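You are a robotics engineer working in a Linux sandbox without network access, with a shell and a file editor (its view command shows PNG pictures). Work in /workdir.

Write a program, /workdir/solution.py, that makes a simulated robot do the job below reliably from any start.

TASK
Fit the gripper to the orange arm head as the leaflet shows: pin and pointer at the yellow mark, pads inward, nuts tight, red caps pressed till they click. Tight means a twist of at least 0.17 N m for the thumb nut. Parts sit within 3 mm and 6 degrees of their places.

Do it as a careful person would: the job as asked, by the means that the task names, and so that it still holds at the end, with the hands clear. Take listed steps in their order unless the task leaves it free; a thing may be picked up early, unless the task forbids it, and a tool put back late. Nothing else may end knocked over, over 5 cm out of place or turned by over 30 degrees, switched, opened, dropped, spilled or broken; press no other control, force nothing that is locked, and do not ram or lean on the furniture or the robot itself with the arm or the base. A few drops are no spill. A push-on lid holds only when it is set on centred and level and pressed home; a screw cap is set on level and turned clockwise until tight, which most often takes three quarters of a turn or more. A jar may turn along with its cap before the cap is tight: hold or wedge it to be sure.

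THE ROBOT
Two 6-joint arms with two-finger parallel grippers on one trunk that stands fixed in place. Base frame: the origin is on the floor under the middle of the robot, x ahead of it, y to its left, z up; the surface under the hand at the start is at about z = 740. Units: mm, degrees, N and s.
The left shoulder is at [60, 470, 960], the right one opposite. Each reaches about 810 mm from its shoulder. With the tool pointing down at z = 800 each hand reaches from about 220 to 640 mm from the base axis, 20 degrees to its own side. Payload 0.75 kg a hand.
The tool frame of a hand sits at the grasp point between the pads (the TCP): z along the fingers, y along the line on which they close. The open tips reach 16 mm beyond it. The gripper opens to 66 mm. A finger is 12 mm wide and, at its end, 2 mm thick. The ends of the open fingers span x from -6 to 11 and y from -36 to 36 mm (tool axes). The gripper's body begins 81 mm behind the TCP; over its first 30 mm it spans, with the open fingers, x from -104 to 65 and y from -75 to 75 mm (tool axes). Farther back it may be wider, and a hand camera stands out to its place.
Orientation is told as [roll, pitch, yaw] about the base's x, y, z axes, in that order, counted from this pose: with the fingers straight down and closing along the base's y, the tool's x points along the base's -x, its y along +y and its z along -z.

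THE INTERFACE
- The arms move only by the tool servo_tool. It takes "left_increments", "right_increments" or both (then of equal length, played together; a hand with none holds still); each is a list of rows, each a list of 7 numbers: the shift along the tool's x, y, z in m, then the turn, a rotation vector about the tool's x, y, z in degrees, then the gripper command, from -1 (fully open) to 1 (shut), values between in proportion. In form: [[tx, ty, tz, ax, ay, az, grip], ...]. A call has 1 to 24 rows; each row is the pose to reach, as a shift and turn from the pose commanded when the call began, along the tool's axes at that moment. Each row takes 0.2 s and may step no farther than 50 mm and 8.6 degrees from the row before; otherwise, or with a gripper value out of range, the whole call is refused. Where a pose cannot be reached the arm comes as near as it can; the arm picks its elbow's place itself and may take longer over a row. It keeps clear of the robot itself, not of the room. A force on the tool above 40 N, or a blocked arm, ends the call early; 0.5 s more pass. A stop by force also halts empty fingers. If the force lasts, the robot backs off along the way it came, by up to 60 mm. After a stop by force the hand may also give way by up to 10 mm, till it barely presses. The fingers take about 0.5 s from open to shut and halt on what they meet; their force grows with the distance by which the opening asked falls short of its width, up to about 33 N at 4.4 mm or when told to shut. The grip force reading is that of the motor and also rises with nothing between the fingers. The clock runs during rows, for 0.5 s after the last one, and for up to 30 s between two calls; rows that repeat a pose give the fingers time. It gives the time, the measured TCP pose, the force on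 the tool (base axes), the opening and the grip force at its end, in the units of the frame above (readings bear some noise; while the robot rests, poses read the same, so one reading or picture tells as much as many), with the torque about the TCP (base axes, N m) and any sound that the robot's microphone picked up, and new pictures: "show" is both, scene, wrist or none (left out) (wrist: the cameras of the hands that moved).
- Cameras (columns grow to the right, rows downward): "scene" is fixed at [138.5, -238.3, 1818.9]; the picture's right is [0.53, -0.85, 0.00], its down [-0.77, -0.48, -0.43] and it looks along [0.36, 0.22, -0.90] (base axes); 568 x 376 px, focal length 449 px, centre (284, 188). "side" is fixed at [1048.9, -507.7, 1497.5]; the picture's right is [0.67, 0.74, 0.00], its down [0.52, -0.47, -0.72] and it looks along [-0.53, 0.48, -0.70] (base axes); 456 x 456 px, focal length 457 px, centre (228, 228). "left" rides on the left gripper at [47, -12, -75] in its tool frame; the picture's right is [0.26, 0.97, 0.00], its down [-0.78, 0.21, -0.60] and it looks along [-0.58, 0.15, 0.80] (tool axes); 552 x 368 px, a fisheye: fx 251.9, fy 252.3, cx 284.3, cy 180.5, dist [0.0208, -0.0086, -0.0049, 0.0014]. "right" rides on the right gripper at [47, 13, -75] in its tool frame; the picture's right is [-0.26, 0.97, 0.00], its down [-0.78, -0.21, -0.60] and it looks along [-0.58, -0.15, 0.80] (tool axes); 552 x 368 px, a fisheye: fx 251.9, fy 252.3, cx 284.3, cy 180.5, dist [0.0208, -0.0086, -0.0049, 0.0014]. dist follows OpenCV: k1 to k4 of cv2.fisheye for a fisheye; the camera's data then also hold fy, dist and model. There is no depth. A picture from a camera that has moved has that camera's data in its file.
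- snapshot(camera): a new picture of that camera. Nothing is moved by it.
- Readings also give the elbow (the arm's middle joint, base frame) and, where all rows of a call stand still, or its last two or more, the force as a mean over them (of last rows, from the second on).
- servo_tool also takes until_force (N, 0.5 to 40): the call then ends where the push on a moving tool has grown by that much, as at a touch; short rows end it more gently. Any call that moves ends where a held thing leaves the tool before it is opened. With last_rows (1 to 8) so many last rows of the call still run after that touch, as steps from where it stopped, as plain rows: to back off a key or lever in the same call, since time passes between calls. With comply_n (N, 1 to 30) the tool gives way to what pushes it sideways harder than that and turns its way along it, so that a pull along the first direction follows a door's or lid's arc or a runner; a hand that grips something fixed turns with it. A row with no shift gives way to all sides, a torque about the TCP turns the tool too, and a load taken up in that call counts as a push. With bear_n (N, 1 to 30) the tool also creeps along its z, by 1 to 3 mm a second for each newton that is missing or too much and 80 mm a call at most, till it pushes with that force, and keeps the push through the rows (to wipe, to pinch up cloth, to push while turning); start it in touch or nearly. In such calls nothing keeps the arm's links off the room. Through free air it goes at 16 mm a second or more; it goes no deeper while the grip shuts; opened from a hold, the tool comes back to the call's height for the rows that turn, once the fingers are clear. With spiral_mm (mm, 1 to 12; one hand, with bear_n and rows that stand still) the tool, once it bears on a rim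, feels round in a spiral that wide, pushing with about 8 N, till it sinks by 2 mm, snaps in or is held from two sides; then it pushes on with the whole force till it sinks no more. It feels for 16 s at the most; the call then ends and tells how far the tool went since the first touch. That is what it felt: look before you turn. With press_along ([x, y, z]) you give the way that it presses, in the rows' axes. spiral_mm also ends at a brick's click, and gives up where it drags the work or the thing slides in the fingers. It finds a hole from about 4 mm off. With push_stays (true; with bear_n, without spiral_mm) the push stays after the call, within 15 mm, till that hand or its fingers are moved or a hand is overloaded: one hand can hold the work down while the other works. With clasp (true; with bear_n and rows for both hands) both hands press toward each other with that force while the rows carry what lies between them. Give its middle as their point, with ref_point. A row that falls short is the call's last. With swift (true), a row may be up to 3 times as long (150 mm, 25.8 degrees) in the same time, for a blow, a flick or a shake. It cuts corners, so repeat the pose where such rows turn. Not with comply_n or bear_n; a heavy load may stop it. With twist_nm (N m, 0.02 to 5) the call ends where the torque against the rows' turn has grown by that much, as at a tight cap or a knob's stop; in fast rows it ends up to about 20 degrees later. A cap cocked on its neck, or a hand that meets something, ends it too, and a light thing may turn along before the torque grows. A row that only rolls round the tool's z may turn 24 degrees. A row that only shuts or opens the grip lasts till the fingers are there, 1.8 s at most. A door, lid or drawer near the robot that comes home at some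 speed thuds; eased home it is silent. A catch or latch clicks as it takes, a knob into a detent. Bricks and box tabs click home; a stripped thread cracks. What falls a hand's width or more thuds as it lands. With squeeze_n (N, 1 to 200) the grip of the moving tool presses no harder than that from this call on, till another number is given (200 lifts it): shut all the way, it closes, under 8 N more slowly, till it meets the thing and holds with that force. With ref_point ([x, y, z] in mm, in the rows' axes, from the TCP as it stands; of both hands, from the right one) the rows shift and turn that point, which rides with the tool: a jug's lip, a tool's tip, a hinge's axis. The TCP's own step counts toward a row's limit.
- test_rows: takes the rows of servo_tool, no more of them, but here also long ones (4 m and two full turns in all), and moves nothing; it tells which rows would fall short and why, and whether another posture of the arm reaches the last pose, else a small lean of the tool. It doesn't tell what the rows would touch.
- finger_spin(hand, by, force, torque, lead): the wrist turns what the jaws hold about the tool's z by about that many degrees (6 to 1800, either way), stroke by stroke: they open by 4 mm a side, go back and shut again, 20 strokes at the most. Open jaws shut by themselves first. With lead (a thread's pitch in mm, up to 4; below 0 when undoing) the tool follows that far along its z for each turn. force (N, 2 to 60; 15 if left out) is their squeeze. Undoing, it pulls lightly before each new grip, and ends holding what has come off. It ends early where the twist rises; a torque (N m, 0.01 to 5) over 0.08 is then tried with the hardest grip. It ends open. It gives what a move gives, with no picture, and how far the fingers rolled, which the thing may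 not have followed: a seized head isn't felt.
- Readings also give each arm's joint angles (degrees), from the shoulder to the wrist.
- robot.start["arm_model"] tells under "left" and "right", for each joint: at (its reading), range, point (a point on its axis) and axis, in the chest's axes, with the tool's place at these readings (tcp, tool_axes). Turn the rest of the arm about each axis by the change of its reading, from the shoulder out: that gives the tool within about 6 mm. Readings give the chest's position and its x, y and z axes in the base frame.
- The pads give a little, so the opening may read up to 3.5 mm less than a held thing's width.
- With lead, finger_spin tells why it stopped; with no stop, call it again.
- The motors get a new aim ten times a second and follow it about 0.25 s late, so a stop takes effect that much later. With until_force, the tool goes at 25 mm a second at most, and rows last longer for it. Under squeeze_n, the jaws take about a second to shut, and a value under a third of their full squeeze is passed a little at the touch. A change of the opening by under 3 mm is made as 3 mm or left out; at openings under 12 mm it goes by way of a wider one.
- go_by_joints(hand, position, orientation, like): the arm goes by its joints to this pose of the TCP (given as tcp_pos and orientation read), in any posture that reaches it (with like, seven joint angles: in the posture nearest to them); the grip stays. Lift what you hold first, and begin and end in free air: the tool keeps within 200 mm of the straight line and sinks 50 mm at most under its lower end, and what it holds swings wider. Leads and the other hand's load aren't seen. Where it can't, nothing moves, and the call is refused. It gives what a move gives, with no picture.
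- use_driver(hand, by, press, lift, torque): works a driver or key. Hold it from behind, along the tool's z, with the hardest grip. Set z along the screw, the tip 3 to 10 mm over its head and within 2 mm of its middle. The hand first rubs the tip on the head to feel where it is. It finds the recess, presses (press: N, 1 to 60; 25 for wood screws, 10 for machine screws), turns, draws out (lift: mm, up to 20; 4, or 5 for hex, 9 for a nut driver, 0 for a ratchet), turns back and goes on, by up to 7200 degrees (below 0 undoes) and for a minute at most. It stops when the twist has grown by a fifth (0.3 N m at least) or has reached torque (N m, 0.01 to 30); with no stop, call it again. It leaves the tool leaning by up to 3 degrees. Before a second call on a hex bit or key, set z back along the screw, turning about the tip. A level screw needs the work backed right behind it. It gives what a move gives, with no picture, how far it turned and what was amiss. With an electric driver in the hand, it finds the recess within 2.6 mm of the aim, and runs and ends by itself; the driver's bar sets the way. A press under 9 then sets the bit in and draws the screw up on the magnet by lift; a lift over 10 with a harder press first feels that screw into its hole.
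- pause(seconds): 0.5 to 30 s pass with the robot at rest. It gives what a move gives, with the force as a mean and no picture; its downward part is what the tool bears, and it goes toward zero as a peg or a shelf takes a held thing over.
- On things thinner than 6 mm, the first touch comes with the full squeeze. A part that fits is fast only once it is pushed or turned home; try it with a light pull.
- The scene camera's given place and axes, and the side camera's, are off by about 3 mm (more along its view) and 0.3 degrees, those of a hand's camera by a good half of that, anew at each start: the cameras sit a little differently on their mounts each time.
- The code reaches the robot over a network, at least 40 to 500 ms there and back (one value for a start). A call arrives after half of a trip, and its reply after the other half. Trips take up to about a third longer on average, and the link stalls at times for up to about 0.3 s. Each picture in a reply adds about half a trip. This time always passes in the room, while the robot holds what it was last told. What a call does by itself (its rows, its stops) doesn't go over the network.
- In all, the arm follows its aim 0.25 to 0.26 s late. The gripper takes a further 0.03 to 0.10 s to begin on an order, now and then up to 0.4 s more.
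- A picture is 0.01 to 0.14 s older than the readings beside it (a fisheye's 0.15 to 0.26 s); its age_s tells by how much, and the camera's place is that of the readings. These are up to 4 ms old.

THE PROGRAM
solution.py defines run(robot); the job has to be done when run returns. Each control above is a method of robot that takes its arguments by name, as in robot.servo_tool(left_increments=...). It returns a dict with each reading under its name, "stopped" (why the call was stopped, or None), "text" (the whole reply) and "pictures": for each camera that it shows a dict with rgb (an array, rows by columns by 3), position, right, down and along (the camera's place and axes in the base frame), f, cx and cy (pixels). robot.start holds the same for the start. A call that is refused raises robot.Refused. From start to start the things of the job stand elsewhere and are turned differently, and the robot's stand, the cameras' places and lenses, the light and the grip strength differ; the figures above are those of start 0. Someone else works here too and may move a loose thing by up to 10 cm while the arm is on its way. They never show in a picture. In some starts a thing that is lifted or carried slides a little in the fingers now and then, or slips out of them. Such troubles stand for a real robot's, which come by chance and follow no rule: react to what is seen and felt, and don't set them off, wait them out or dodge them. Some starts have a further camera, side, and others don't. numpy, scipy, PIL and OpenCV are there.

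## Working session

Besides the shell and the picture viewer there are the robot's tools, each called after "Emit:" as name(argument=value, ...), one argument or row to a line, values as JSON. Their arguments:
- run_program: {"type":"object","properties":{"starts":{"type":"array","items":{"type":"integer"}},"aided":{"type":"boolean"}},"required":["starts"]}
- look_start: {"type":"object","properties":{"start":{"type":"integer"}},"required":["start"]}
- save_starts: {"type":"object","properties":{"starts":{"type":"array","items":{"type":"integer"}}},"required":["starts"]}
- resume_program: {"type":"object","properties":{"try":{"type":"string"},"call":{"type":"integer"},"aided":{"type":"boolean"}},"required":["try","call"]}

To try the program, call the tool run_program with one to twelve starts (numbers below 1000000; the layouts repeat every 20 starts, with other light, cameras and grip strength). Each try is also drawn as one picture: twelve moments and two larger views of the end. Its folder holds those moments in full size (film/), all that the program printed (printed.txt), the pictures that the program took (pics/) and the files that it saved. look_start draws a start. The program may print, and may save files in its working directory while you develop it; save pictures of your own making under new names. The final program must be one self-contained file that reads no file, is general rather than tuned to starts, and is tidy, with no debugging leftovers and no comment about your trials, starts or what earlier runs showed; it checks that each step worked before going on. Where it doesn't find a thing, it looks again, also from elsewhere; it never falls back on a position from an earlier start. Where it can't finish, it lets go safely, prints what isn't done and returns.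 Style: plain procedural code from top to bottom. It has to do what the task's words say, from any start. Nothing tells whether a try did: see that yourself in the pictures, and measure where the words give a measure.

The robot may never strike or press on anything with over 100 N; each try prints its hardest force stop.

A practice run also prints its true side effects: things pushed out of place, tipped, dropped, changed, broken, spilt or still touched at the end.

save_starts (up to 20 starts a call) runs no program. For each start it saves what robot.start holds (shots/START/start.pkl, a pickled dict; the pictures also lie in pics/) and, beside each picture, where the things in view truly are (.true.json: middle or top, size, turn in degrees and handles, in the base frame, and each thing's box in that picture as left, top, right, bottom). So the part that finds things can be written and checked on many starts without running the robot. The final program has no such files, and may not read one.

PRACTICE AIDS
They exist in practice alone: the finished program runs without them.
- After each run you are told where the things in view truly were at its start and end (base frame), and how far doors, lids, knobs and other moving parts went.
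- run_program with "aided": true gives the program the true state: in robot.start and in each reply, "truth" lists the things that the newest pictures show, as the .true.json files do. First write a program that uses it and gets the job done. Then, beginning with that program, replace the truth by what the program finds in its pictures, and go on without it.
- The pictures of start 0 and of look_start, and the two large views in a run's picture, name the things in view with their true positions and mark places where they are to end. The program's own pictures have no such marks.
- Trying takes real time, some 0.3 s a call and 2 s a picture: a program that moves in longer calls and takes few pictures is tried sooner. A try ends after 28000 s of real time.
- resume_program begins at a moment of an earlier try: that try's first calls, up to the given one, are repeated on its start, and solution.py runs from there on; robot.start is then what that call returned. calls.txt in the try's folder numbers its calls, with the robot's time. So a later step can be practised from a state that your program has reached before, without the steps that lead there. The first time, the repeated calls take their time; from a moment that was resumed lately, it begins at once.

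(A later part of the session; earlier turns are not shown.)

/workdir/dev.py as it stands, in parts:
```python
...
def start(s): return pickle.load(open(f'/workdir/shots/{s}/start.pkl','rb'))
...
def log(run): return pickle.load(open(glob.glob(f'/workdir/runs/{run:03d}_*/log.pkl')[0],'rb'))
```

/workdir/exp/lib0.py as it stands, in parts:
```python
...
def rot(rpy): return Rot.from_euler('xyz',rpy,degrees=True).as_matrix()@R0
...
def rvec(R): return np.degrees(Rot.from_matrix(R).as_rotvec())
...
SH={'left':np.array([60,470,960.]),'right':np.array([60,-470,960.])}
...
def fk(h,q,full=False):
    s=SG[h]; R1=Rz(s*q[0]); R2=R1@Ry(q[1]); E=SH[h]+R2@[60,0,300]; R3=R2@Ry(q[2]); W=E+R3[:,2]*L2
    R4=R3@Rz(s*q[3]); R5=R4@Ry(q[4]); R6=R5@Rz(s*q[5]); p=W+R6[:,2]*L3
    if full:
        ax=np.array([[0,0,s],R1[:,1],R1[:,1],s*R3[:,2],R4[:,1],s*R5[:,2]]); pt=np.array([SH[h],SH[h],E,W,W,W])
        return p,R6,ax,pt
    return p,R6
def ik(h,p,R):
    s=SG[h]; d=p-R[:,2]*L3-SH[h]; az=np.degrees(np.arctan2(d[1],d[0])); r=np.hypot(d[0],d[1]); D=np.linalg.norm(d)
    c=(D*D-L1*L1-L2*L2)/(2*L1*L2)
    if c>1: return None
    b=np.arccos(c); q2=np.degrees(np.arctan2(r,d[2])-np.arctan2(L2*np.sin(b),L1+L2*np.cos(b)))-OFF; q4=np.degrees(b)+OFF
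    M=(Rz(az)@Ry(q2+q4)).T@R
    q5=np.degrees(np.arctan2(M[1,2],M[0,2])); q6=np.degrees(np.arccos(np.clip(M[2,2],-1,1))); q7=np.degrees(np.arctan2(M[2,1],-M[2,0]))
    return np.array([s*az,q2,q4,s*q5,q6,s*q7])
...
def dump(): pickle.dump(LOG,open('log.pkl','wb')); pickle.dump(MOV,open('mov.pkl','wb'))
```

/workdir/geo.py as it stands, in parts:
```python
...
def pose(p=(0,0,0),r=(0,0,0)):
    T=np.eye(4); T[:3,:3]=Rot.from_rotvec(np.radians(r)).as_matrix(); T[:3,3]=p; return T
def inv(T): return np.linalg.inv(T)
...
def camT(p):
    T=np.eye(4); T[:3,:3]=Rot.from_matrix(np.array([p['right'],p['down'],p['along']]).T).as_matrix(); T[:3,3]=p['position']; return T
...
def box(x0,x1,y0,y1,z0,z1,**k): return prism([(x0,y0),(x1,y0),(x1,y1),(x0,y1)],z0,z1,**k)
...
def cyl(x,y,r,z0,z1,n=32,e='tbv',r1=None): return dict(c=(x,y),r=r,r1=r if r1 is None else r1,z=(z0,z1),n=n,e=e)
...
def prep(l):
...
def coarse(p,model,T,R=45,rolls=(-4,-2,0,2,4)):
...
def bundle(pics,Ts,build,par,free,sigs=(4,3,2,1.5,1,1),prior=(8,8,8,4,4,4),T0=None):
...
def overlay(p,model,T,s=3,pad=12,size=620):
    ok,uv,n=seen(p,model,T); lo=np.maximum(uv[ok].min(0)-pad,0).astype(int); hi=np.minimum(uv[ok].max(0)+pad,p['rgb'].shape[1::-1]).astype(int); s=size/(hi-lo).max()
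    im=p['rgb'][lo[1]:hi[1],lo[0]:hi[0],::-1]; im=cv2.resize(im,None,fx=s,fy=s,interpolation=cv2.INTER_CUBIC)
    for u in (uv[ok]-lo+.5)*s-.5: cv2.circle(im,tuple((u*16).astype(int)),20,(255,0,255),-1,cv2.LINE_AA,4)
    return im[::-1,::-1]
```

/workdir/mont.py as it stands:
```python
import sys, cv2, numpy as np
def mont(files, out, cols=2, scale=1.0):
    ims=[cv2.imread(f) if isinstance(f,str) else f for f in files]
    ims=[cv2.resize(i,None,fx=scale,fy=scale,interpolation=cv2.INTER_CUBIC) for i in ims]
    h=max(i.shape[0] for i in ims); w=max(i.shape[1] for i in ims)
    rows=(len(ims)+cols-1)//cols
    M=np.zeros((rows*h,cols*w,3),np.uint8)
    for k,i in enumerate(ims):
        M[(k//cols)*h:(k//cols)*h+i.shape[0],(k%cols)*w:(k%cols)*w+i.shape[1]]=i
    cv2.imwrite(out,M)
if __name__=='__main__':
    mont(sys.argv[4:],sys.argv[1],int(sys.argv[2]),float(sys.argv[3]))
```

View /workdir/view/a.png

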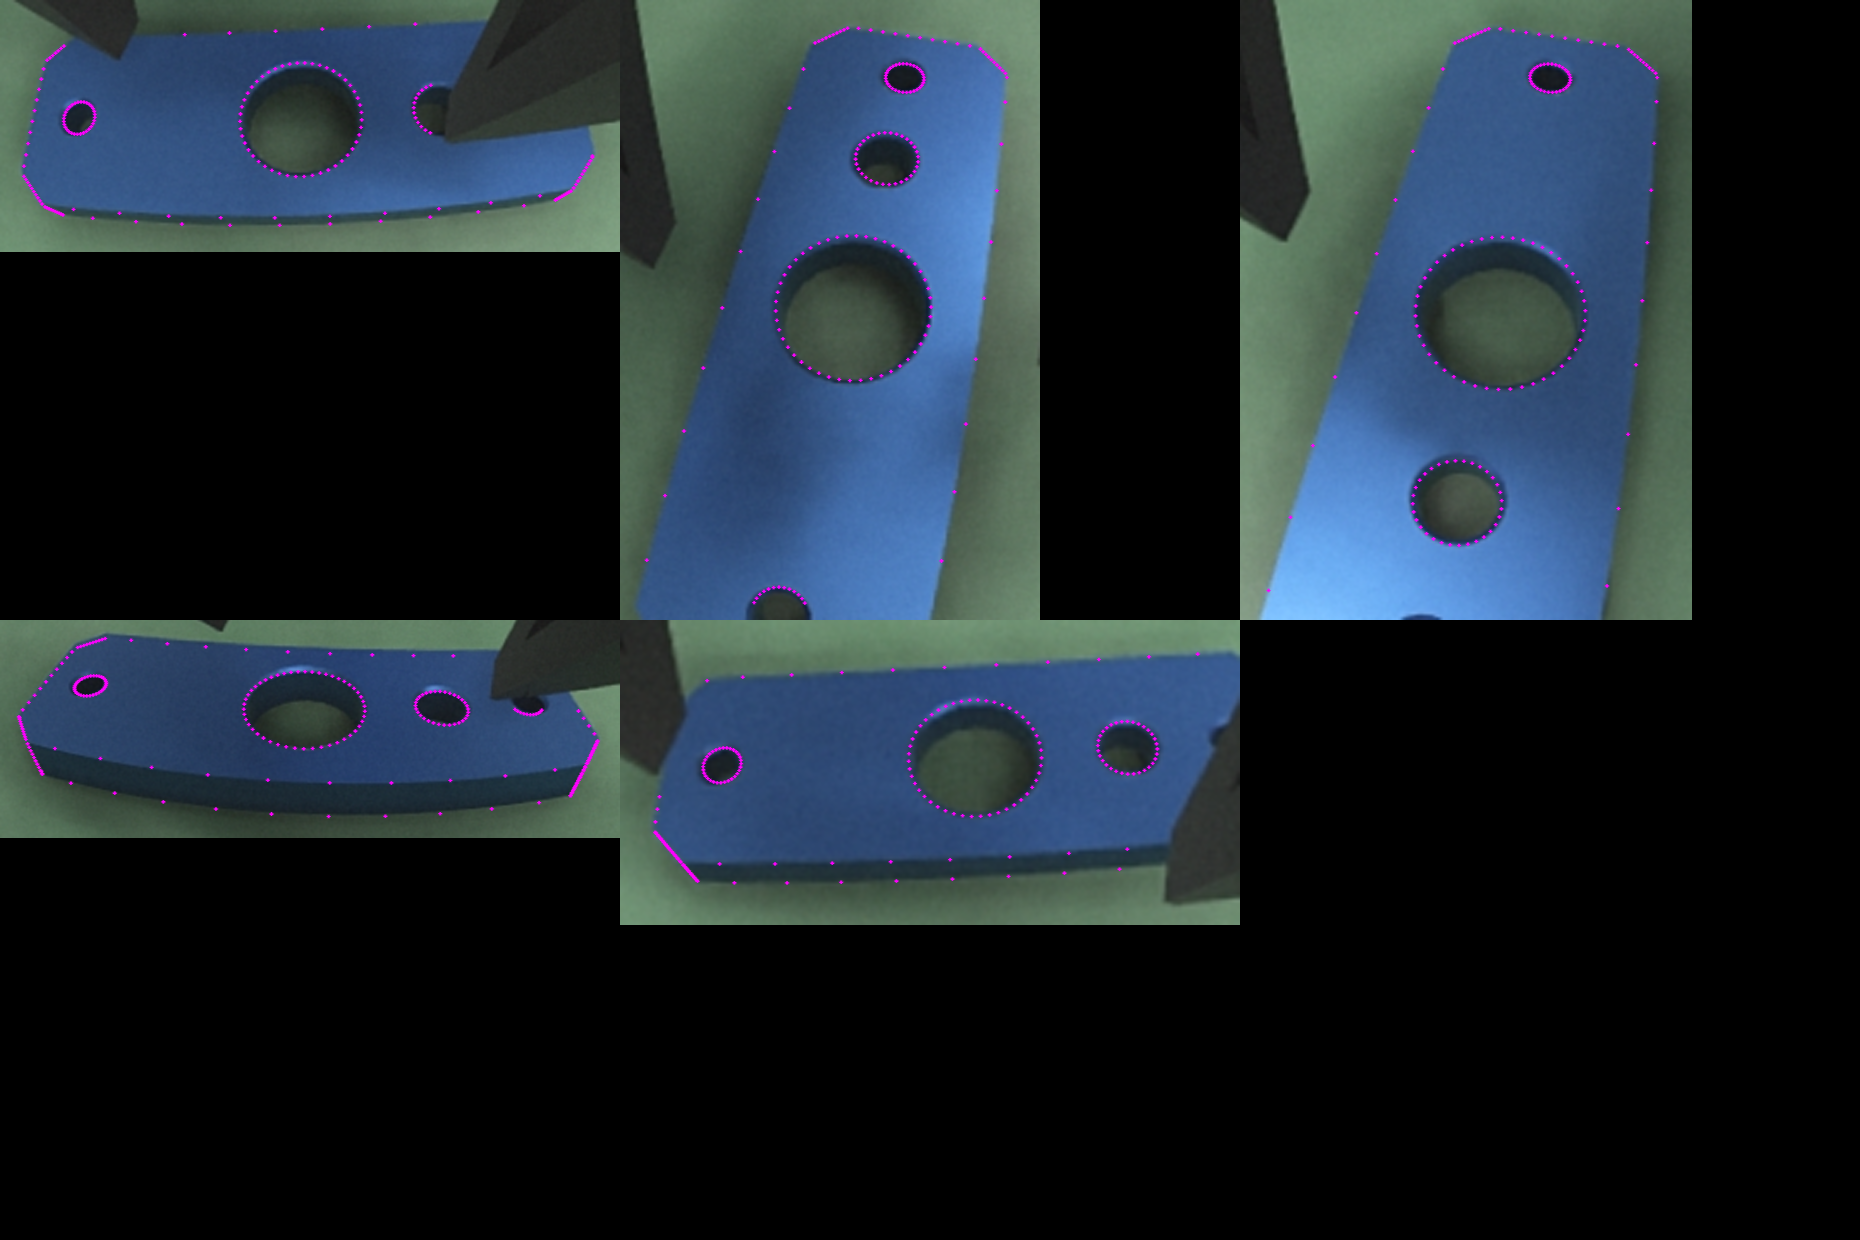

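```bash
cd /workdir; cat > g2.py <<'E'
from geo import *
from dev import log,mont
L=log(4)
def head(a):
    m=[cyl(0,0,a['R'],-a['fh'],0,n=140,e='t'),cyl(0,0,a['rb'],0,0,e='t',n=40)]
    for s in (1,-1):
        m+=[cyl(0,s*a['p'],a['ro'],0,0,e='t'),cyl(0,s*a['p'],a['ri'],0,0,e='t',n=24),cyl(0,s*60,a['rs'],0,a['hs'],e='bv',n=12),cyl(0,s*60,a['rt'],a['hs'],a['ht'],e='t',n=12)]
        y=sorted((s*a['y0'],s*a['y1'])); m.append(box(-a['bx'],a['bx'],y[0],y[1],a['bz0'],a['bz1'],n=8))
    return m
par=dict(R=75,fh=15,rb=15,p=36,ro=11,ri=7.5,rs=4,hs=37,rt=3.5,ht=38,y0=75,y1=97,bx=11,bz0=-20,bz1=-3)
ids=[18,19,20,22,23,24,25,26,27,28,30,31]; pics=[prep(L[i]) for i in ids]
Ts=[coarse(p,head(par),inv(camT(p))@pose((447,73,850)),R=60) for p in pics]
Ts,par=bundle(pics,Ts,head,par,[],sigs=(8,6,4,4))
Ts,par=bundle(pics,Ts,head,par,list(par),sigs=(6,5,4,3,3)); Ts,par=bundle(pics,Ts,head,par,list(par)); print({k:round(float(v),2) for k,v in par.items()})
for p,T in zip(pics,Ts):
    W=camT(p)@T; print(W[:3,3],np.degrees(Rot.from_matrix(W[:3,:3]).as_rotvec()))
pickle.dump((ids,Ts,par),open('head.pkl','wb'))
mont([overlay(p,head(par),T,size=470) for p,T in zip(pics,Ts)],'view/a.png',4)
E
python3 g2.py
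```

```text
{'R': 75.88, 'fh': 15.0, 'rb': 15.18, 'p': 34.99, 'ro': 11.36, 'ri': 7.21, 'rs': 3.96, 'hs': 37.0, 'rt': 2.96, 'ht': 37.35, 'y0': 75.11, 'y1': 98.68, 'bx': 12.71, 'bz0': -18.86, 'bz1': -2.97}
[432.76  64.75 843.62] [1.65 4.33 2.91]
[443.18  58.95 840.62] [0.46 3.   0.34]
[442.61  67.43 849.51] [3.07 2.02 1.69]
[431.91  63.74 841.41] [-3.95  2.59  0.34]
[434.06  66.49 841.33] [-3.87  2.68  0.91]
[436.9   66.49 843.08] [-3.98  2.47  1.46]
[437.98  67.9  849.74] [-0.28  0.9  -0.44]
[433.24  64.69 841.19] [-3.81  2.54  1.02]
[440.85  73.43 841.44] [-3.27  2.25  2.97]
[433.61  75.63 832.73] [-2.72  3.26  2.29]
[449.22  69.56 851.01] [-3.7   1.28  3.26]
[432.15  74.66 831.97] [-2.71  3.24  2.38]
```

View /workdir/view/a.png

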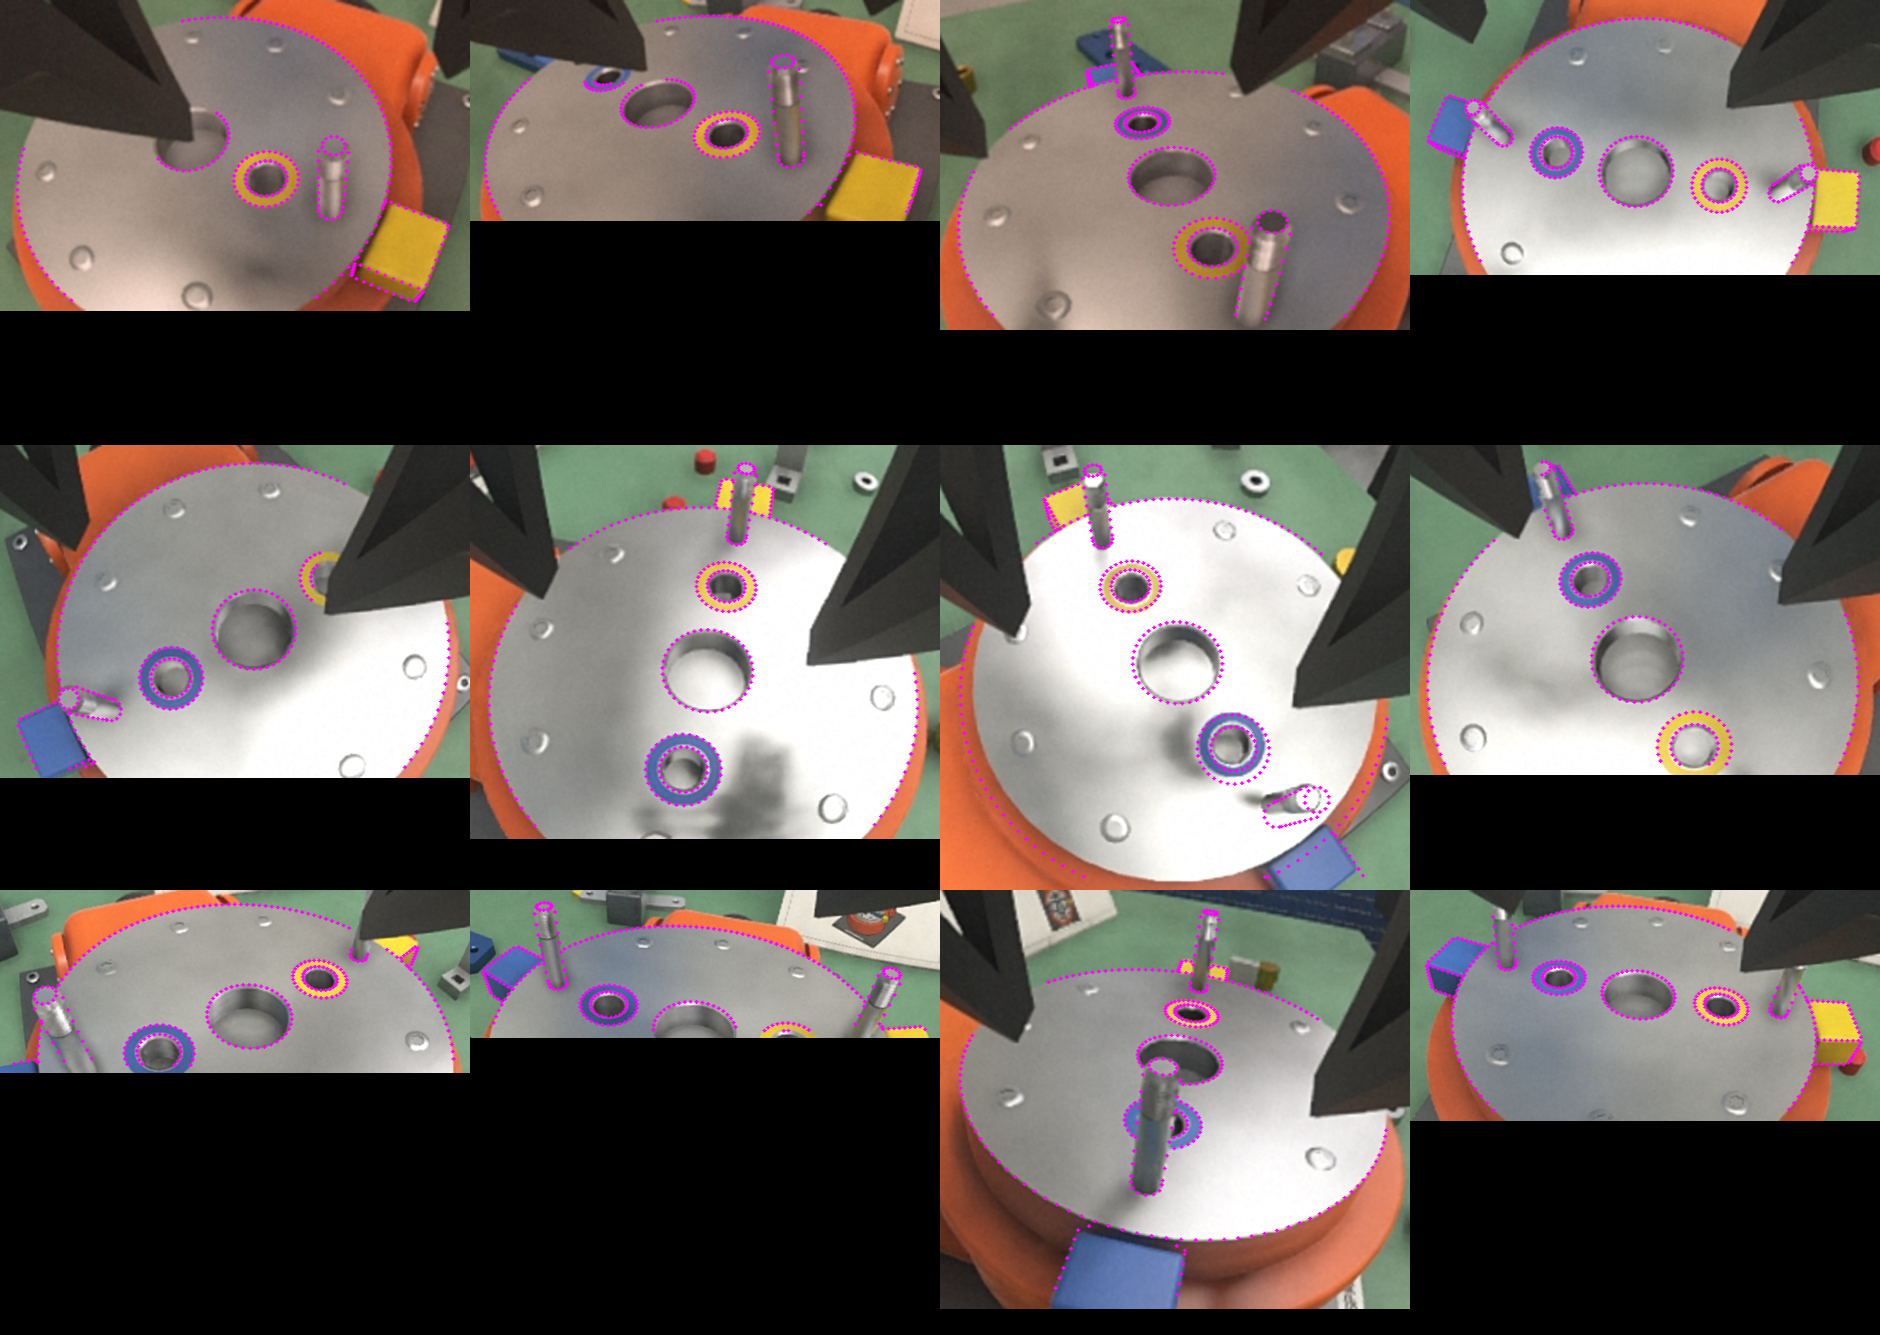

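```bash
cd /workdir; cat > g3.py <<'E'
exec(open('exp/lib0.py').read())
from geo import *
from dev import log,mont
exec(open('g2.py').read().split('par=dict')[0].split('L=log(4)')[1])
L=log(4)
ids,Ts,par=pickle.load(open('head.pkl','rb'))
D={i:T for i,T in zip(ids,Ts) if i!=25}
ref=camT(L[27]['pic'])@D[27]
new=list(range(47,62))+[25,29]; pics=[prep(L[i]) for i in new]
W0={25:camT(L[24]['pic'])@D[24],29:camT(L[28]['pic'])@D[28]}
T2=[coarse(p,head(par),inv(camT(p))@W0.get(i,ref),R=20,rolls=(-1,0,1)) for i,p in zip(new,pics)]
T2,_=bundle(pics,T2,head,par,[],sigs=(5,4,3,2,1.5,1,1))
D.update(zip(new,T2))
pickle.dump(D,open('headposes.pkl','wb'))
for i in range(47,62):
    p=L[i]['pic']; W=camT(p)@D[i]; r=L[i]['read']
    Tt=np.eye(4); Tt[:3,:3]=rot(r['left_orientation']); Tt[:3,3]=r['left_tcp_pos']; M=inv(Tt)@camT(p)
    print(i,W[:3,3],np.degrees(Rot.from_matrix(W[:3,:3]).as_rotvec()),M[:3,3],M[:3,2].round(3),r['left_joint angles'])
E
python3 g3.py
```

```text
47 [438.33  67.72 844.45] [-3.74  2.23  2.38] [ 46.51 -12.61 -76.09] [-0.58  0.15  0.8 ] [42.1, 22.0, 0.0, 88.6, 0.7, 49.6, -2.5]
48 [437.81  66.36 844.85] [-3.8   2.23  2.22] [ 45.99 -12.51 -75.96] [-0.58  0.15  0.8 ] [41.8, 20.6, 0.0, 88.3, 1.0, 48.2, -3.5]
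49 [438.27  68.89 843.27] [-3.71  2.35  2.45] [ 46.17 -12.64 -76.07] [-0.58  0.15  0.8 ] [43.7, 23.0, 0.0, 88.8, 2.7, 50.0, -3.7]
50 [440.03  71.25 843.03] [-3.53  2.25  2.76] [ 46.5  -12.66 -75.61] [-0.58  0.15  0.8 ] [43.5, 24.7, 0.0, 91.3, 0.5, 47.0, -3.1]
51 [438.7   67.77 844.39] [-3.76  2.23  2.49] [ 45.44 -12.88 -76.39] [-0.58  0.15  0.8 ] [43.2, 21.1, 0.0, 90.4, 2.0, 47.1, -4.3]
52 [438.11  67.75 844.01] [-3.74  2.24  2.31] [ 46.24 -12.61 -76.  ] [-0.58  0.15  0.8 ] [42.7, 20.9, 0.0, 89.6, 2.5, 48.1, -2.3]
53 [437.93  67.55 844.09] [-3.67  2.27  2.34] [ 46.41 -12.5  -76.06] [-0.58  0.15  0.8 ] [42.7, 20.7, 0.0, 89.5, 0.9, 48.9, -2.5]
54 [437.74  66.41 844.78] [-3.79  2.28  2.34] [ 46.16 -13.45 -75.81] [-0.58  0.15  0.8 ] [41.6, 22.4, 0.0, 86.6, 1.5, 48.5, -2.2]
55 [437.59  66.67 844.6 ] [-3.75  2.26  2.29] [ 46.37 -12.77 -76.11] [-0.58  0.15  0.8 ] [42.0, 21.4, 0.0, 87.4, 1.8, 49.0, -3.5]
56 [438.59  65.56 846.86] [-3.87  2.2   2.29] [ 45.55 -12.59 -76.69] [-0.58  0.15  0.8 ] [40.2, 20.6, 0.0, 87.8, -0.7, 51.6, -1.7]
57 [436.03  66.47 842.99] [-3.68  2.39  2.14] [ 46.14 -12.92 -75.97] [-0.58  0.15  0.8 ] [44.3, 21.0, 0.0, 86.4, 0.8, 49.4, 1.0]
58 [436.82  66.2  843.63] [-3.77  2.34  2.03] [ 46.02 -12.64 -75.76] [-0.58  0.15  0.8 ] [43.2, 20.4, 0.0, 86.6, 2.5, 46.8, -2.4]
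59 [437.21  67.41 843.36] [-3.7   2.32  2.23] [ 46.06 -12.6  -76.06] [-0.58  0.15  0.8 ] [44.0, 20.3, 0.0, 88.8, 2.0, 44.8, -3.8]
60 [437.4   67.4  843.43] [-3.66  2.35  2.29] [ 46.29 -12.47 -76.09] [-0.58  0.15  0.8 ] [43.5, 20.7, 0.0, 88.7, 1.3, 47.5, -3.1]
61 [437.51  67.   843.88] [-3.74  2.28  2.25] [ 46.2  -12.56 -75.91] [-0.58  0.15  0.8 ] [43.1, 20.7, 0.0, 88.1, 2.2, 48.7, -3.3]
```

```bash
cd /workdir; cat > g4.py <<'E'
exec(open('exp/lib0.py').read())
from geo import *
from dev import log,start
L=log(4); D=pickle.load(open('headposes.pkl','rb'))
MV=pickle.load(open('runs/004_start5/mov.pkl','rb'))
def TT(p,R): T=np.eye(4); T[:3,:3]=R; T[:3,3]=p; return T
def vec(T): return np.r_[T[:3,3],rvec(T[:3,:3])]
for s in (0,1,2,5):
  d=start(s)
  for h in SH:
    M=inv(TT(*fk(h,np.array(d['arm_model'][h]['at'])[[0,1,3,4,5,6]])))@camT(d['pictures'][h]); M2=inv(TT(d[h+'_tcp_pos'],rot(d[h+'_orientation'])))@camT(d['pictures'][h]); print(s,h,vec(M),vec(M2))
h='left'; M=inv(TT(d[h+'_tcp_pos'],rot(d[h+'_orientation'])))@camT(d['pictures'][h])
ids=[i for i in sorted(D) if L[i]['cam']==h]
Q={}
for i in ids:
    T=camT(L[i]['pic'])@inv(M); Q[i]=ik(h,T[:3,3],T[:3,:3])
def grav(q):
    p,R,ax,pt=fk(h,q,True); E=pt[2];W=pt[3]; t=np.zeros(6)
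    for m,c,n in ((.8,(pt[0]+E)/2,2),(.7,(E+W)/2,4),(.9,W+R[:,2]*80,6)):
        t[:n]+=(np.cross(c-pt[:n],[0,0,-9.81*m/1000])*ax[:n]).sum(1)
    return t
def pred(x,q): return TT(*fk(h,q+x[4:10]+x[10:16]*grav(q)))@M@pose(x[16:19],x[19:22])
def res(x):
    H=pose(x[:3],(0,0,x[3])); r=[vec(inv(H)@pred(x,Q[i])@D[i])*[1,1,1,4,4,4] for i in ids]
    return np.r_[np.concatenate(r),x[4:10]/3,x[10:16],x[16:19]/1.5,x[19:22]/.2]
x=np.zeros(22); x[:3]=440,70,845; x=least_squares(res,x,loss='soft_l1').x
print('head',x[:4],'off',x[4:10],'comp',x[10:16],'mount',x[16:])
H=pose(x[:3],(0,0,x[3]))
for i in ids:
    T=H@inv(D[i])@inv(M@pose(x[16:19],x[19:22])); qt=ik(h,T[:3,3],T[:3,:3])
    k=[j for j,m in enumerate(MV) if m['read']['time']==L[i]['read']['time']][0]; qp=[ik(h,*(lambda r:(np.array(r[h+'_tcp_pos']),rot(r[h+'_orientation'])))(MV[k-j]['read'])) for j in (0,1)]
    print(i,vec(inv(H)@pred(x,Q[i])@D[i]),'dq',qt-Q[i],'last',(qp[0]-qp[1]).round(1),'g',grav(Q[i])[1:5])
E
python3 g4.py
```

```text
0 left [ 46.95 -12.87 -76.37 -31.16 -24.05  72.32] [ 46.71 -13.35 -76.18 -31.07 -24.01  72.34]
0 right [ 47.18  11.39 -76.12 -25.73 -33.49 100.79] [ 46.83  11.75 -76.07 -25.67 -33.47 100.76]
1 left [ 47.9  -11.88 -76.19 -31.23 -24.01  72.43] [ 47.7  -12.2  -76.26 -31.24 -24.02  72.51]
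1 right [ 47.78  12.96 -75.97 -25.75 -33.39 100.88] [ 47.55  13.13 -76.13 -25.7  -33.37 100.82]
2 left [ 46.79 -11.75 -76.83 -31.09 -23.98  72.4 ] [ 46.65 -12.08 -76.66 -31.06 -23.94  72.44]
2 right [ 46.24  12.01 -76.32 -25.6  -33.4  100.84] [ 46.19  12.38 -76.01 -25.61 -33.37 100.83]
5 left [ 47.44 -12.83 -76.27 -31.14 -23.97  72.52] [ 47.19 -13.16 -76.23 -31.12 -23.92  72.54]
5 right [ 47.43  11.49 -75.86 -25.66 -33.39 100.95] [ 47.26  11.52 -75.64 -25.57 -33.34 100.93]
head [446.69  82.99 839.95   1.07] off [ 0.   -0.08 -0.43 -4.58  0.71  0.32] comp [-0.    0.01  0.17  0.01 -0.04 -0.  ] mount [-0.86  0.8   0.65  0.02  0.06  0.05]
22 [ 0.03  0.05  0.02 -0.07 -0.06 -0.09] dq [ 0.01  0.18 -0.2  -4.59  0.98  0.4 ] last [ 0.   0.9  3.9 -0.1 -4.3  0. ] g [ 8.8   3.64 -0.   -0.03]
23 [ 0.16  0.31  0.01  0.03 -0.04 -0.01] dq [ 0.01  0.02  0.1  -4.53  0.75  0.34] last [ 0.  -0.3  4.5 -0.  -4.2 -0.1] g [ 8.78  3.65 -0.   -0.03]
24 [ 0.29  0.21 -0.01 -0.07 -0.03 -0.11] dq [ 0.05  0.04  0.07 -4.63  0.83  0.5 ] last [-0.   0.1  2.8  0.2 -3.3 -0.5] g [ 8.4   3.69 -0.09  0.06]
25 [ 0.17 -0.17  0.2   0.16  0.01 -0.16] dq [-0.06 -0.28  0.7  -4.47  0.34  0.45] last [ 0.   0.2  3.2 -0.1 -3.8 -0.1] g [ 8.75  3.66 -0.   -0.02]
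26 [-0.22 -0.   -0.17  0.03 -0.06  0.01] dq [-0.05  0.06 -0.01 -4.52  0.83  0.25] last [ 0.   0.3  3.7  0.  -4.1  0.5] g [ 8.73  3.65 -0.   -0.02]
27 [0.23 0.12 0.08 0.06 0.01 0.03] dq [ 0.01 -0.06  0.26 -4.5   0.58  0.25] last [-0.   0.1  1.9  0.4 -3.7 -0.4] g [7.13 3.63 0.   0.4 ]
28 [ 0.01  0.12 -0.29  0.03  0.01 -0.07] dq [ 0.01 -0.03  0.1  -4.56  0.78  0.36] last [ 0.   1.6  0.4 -1.9 -1.9  2.7] g [7.57 3.54 0.34 0.06]
29 [ 0.03 -0.11 -0.01  0.02  0.05  0.03] dq [-0.   -0.07  0.21 -4.68  0.64  0.41] last [-0.   0.3  1.7 -2.4 -2.3  3.3] g [6.75 3.4  0.3  0.04]
30 [-0.41  0.04  0.2   0.02  0.01 -0.02] dq [-0.02  0.03  0.08 -4.56  0.69  0.29] last [-0.   1.8  0.3  1.4 -1.9 -2.5] g [ 7.07  3.45 -0.31  0.04]
31 [-0.   -0.28  0.02  0.03 -0.06  0.04] dq [-0.06 -0.1   0.24 -4.5   0.62  0.22] last [ 0.   1.3  1.  -1.2 -2.7  2.2] g [7.25 3.52 0.27 0.09]
47 [-0.09  0.09 -0.07 -0.01 -0.01  0.04] dq [-0.01  0.    0.11 -4.56  0.75  0.27] last [ 0.   0.  -0.   0.2  0.8 -0.3] g [ 6.99  3.69 -0.01  0.24]
48 [-0.12 -0.2  -0.02 -0.03  0.   -0.  ] dq [-0.01 -0.03  0.17 -4.6   0.74  0.32] last [-0.6 -0.6 -0.   0.5 -1.4 -0.1] g [ 6.94  3.76 -0.01  0.28]
49 [-0.04  0.05  0.01 -0.06  0.04 -0.01] dq [ 0.04 -0.01  0.13 -4.69  0.75  0.42] last [-0.   0.7 -1.4  0.2  0.9  0.4] g [ 7.03  3.64 -0.03  0.22]
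50 [-0.08  0.05 -0.17  0.01  0.01  0.01] dq [-0.   -0.04  0.13 -4.58  0.71  0.3 ] last [ 0.1  0.7  0.  -0.7  0.2 -0.8] g [ 7.05  3.51 -0.01  0.21]
51 [ 0.25 -0.58  0.59 -0.1  -0.05  0.06] dq [-0.02 -0.02  0.24 -4.59  0.73  0.24] last [ 0.5 -1.6 -0.9  0.8 -2.4  0.2] g [ 6.9   3.69 -0.02  0.26]
52 [-0.12  0.04 -0.13 -0.03 -0.01 -0.06] dq [ 0.02 -0.    0.09 -4.64  0.79  0.43] last [-0.5  0.  -0.2  0.2  0.6 -0.2] g [ 6.91  3.7  -0.02  0.26]
53 [-0.08  0.06 -0.1   0.04 -0.    0.02] dq [-0.03 -0.04  0.19 -4.52  0.67  0.25] last [ 0.   0.  -0.1 -0.2  0.1 -0.3] g [ 6.9   3.71 -0.01  0.25]
54 [-0.37 -0.34 -0.1  -0.01  0.07  0.1 ] dq [-0.05 -0.05  0.21 -4.57  0.65  0.15] last [ 0.2  0.1 -0.2  0.7 -0.8  1. ] g [ 7.09  3.75 -0.02  0.27]
55 [-0.22  0.04 -0.05  0.01  0.01  0.07] dq [-0.03 -0.01  0.15 -4.53  0.7   0.2 ] last [-0.1 -0.   0.4  0.2 -0.1 -0. ] g [ 7.    3.75 -0.02  0.27]
56 [ 0.39 -0.25  0.78 -0.02  0.04  0.14] dq [ 0.   -0.07  0.4  -4.59  0.49  0.2 ] last [-0.  -0.3 -0.2 -0.1 -1.8 -0.3] g [6.91 3.74 0.   0.24]
57 [-0.15  0.01 -0.13  0.02 -0.02  0.03] dq [-0.03 -0.02  0.15 -4.52  0.73  0.23] last [ 0.   0.1 -0.1  0.   0.1 -0.1] g [ 7.    3.79 -0.01  0.28]
58 [ 0.14  0.27 -0.29 -0.03  0.03 -0.07] dq [ 0.08 -0.04  0.15 -4.71  0.76  0.53] last [-0.1 -0.   0.4  0.  -0.2 -0.8] g [ 7.    3.83 -0.02  0.31]
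59 [-0.    0.11  0.09 -0.03 -0.02 -0.04] dq [ 0.02  0.02  0.12 -4.62  0.76  0.4 ] last [-0.  -0.1  0.3 -0.6  0.3  0.2] g [ 6.94  3.79 -0.02  0.31]
60 [ 0.01  0.12 -0.19  0.03  0.03  0.02] dq [ 0.   -0.06  0.21 -4.57  0.67  0.3 ] last [ 0.   0.  -0.1 -0.2  0.2  0.1] g [ 6.94  3.75 -0.01  0.28]
61 [ 0.18  0.13 -0.03 -0.02 -0.03  0.02] dq [ 0.02 -0.01  0.14 -4.57  0.77  0.31] last [-0.2 -0.  -0.1 -0.1 -0.3 -0. ] g [ 6.95  3.76 -0.02  0.27]
```

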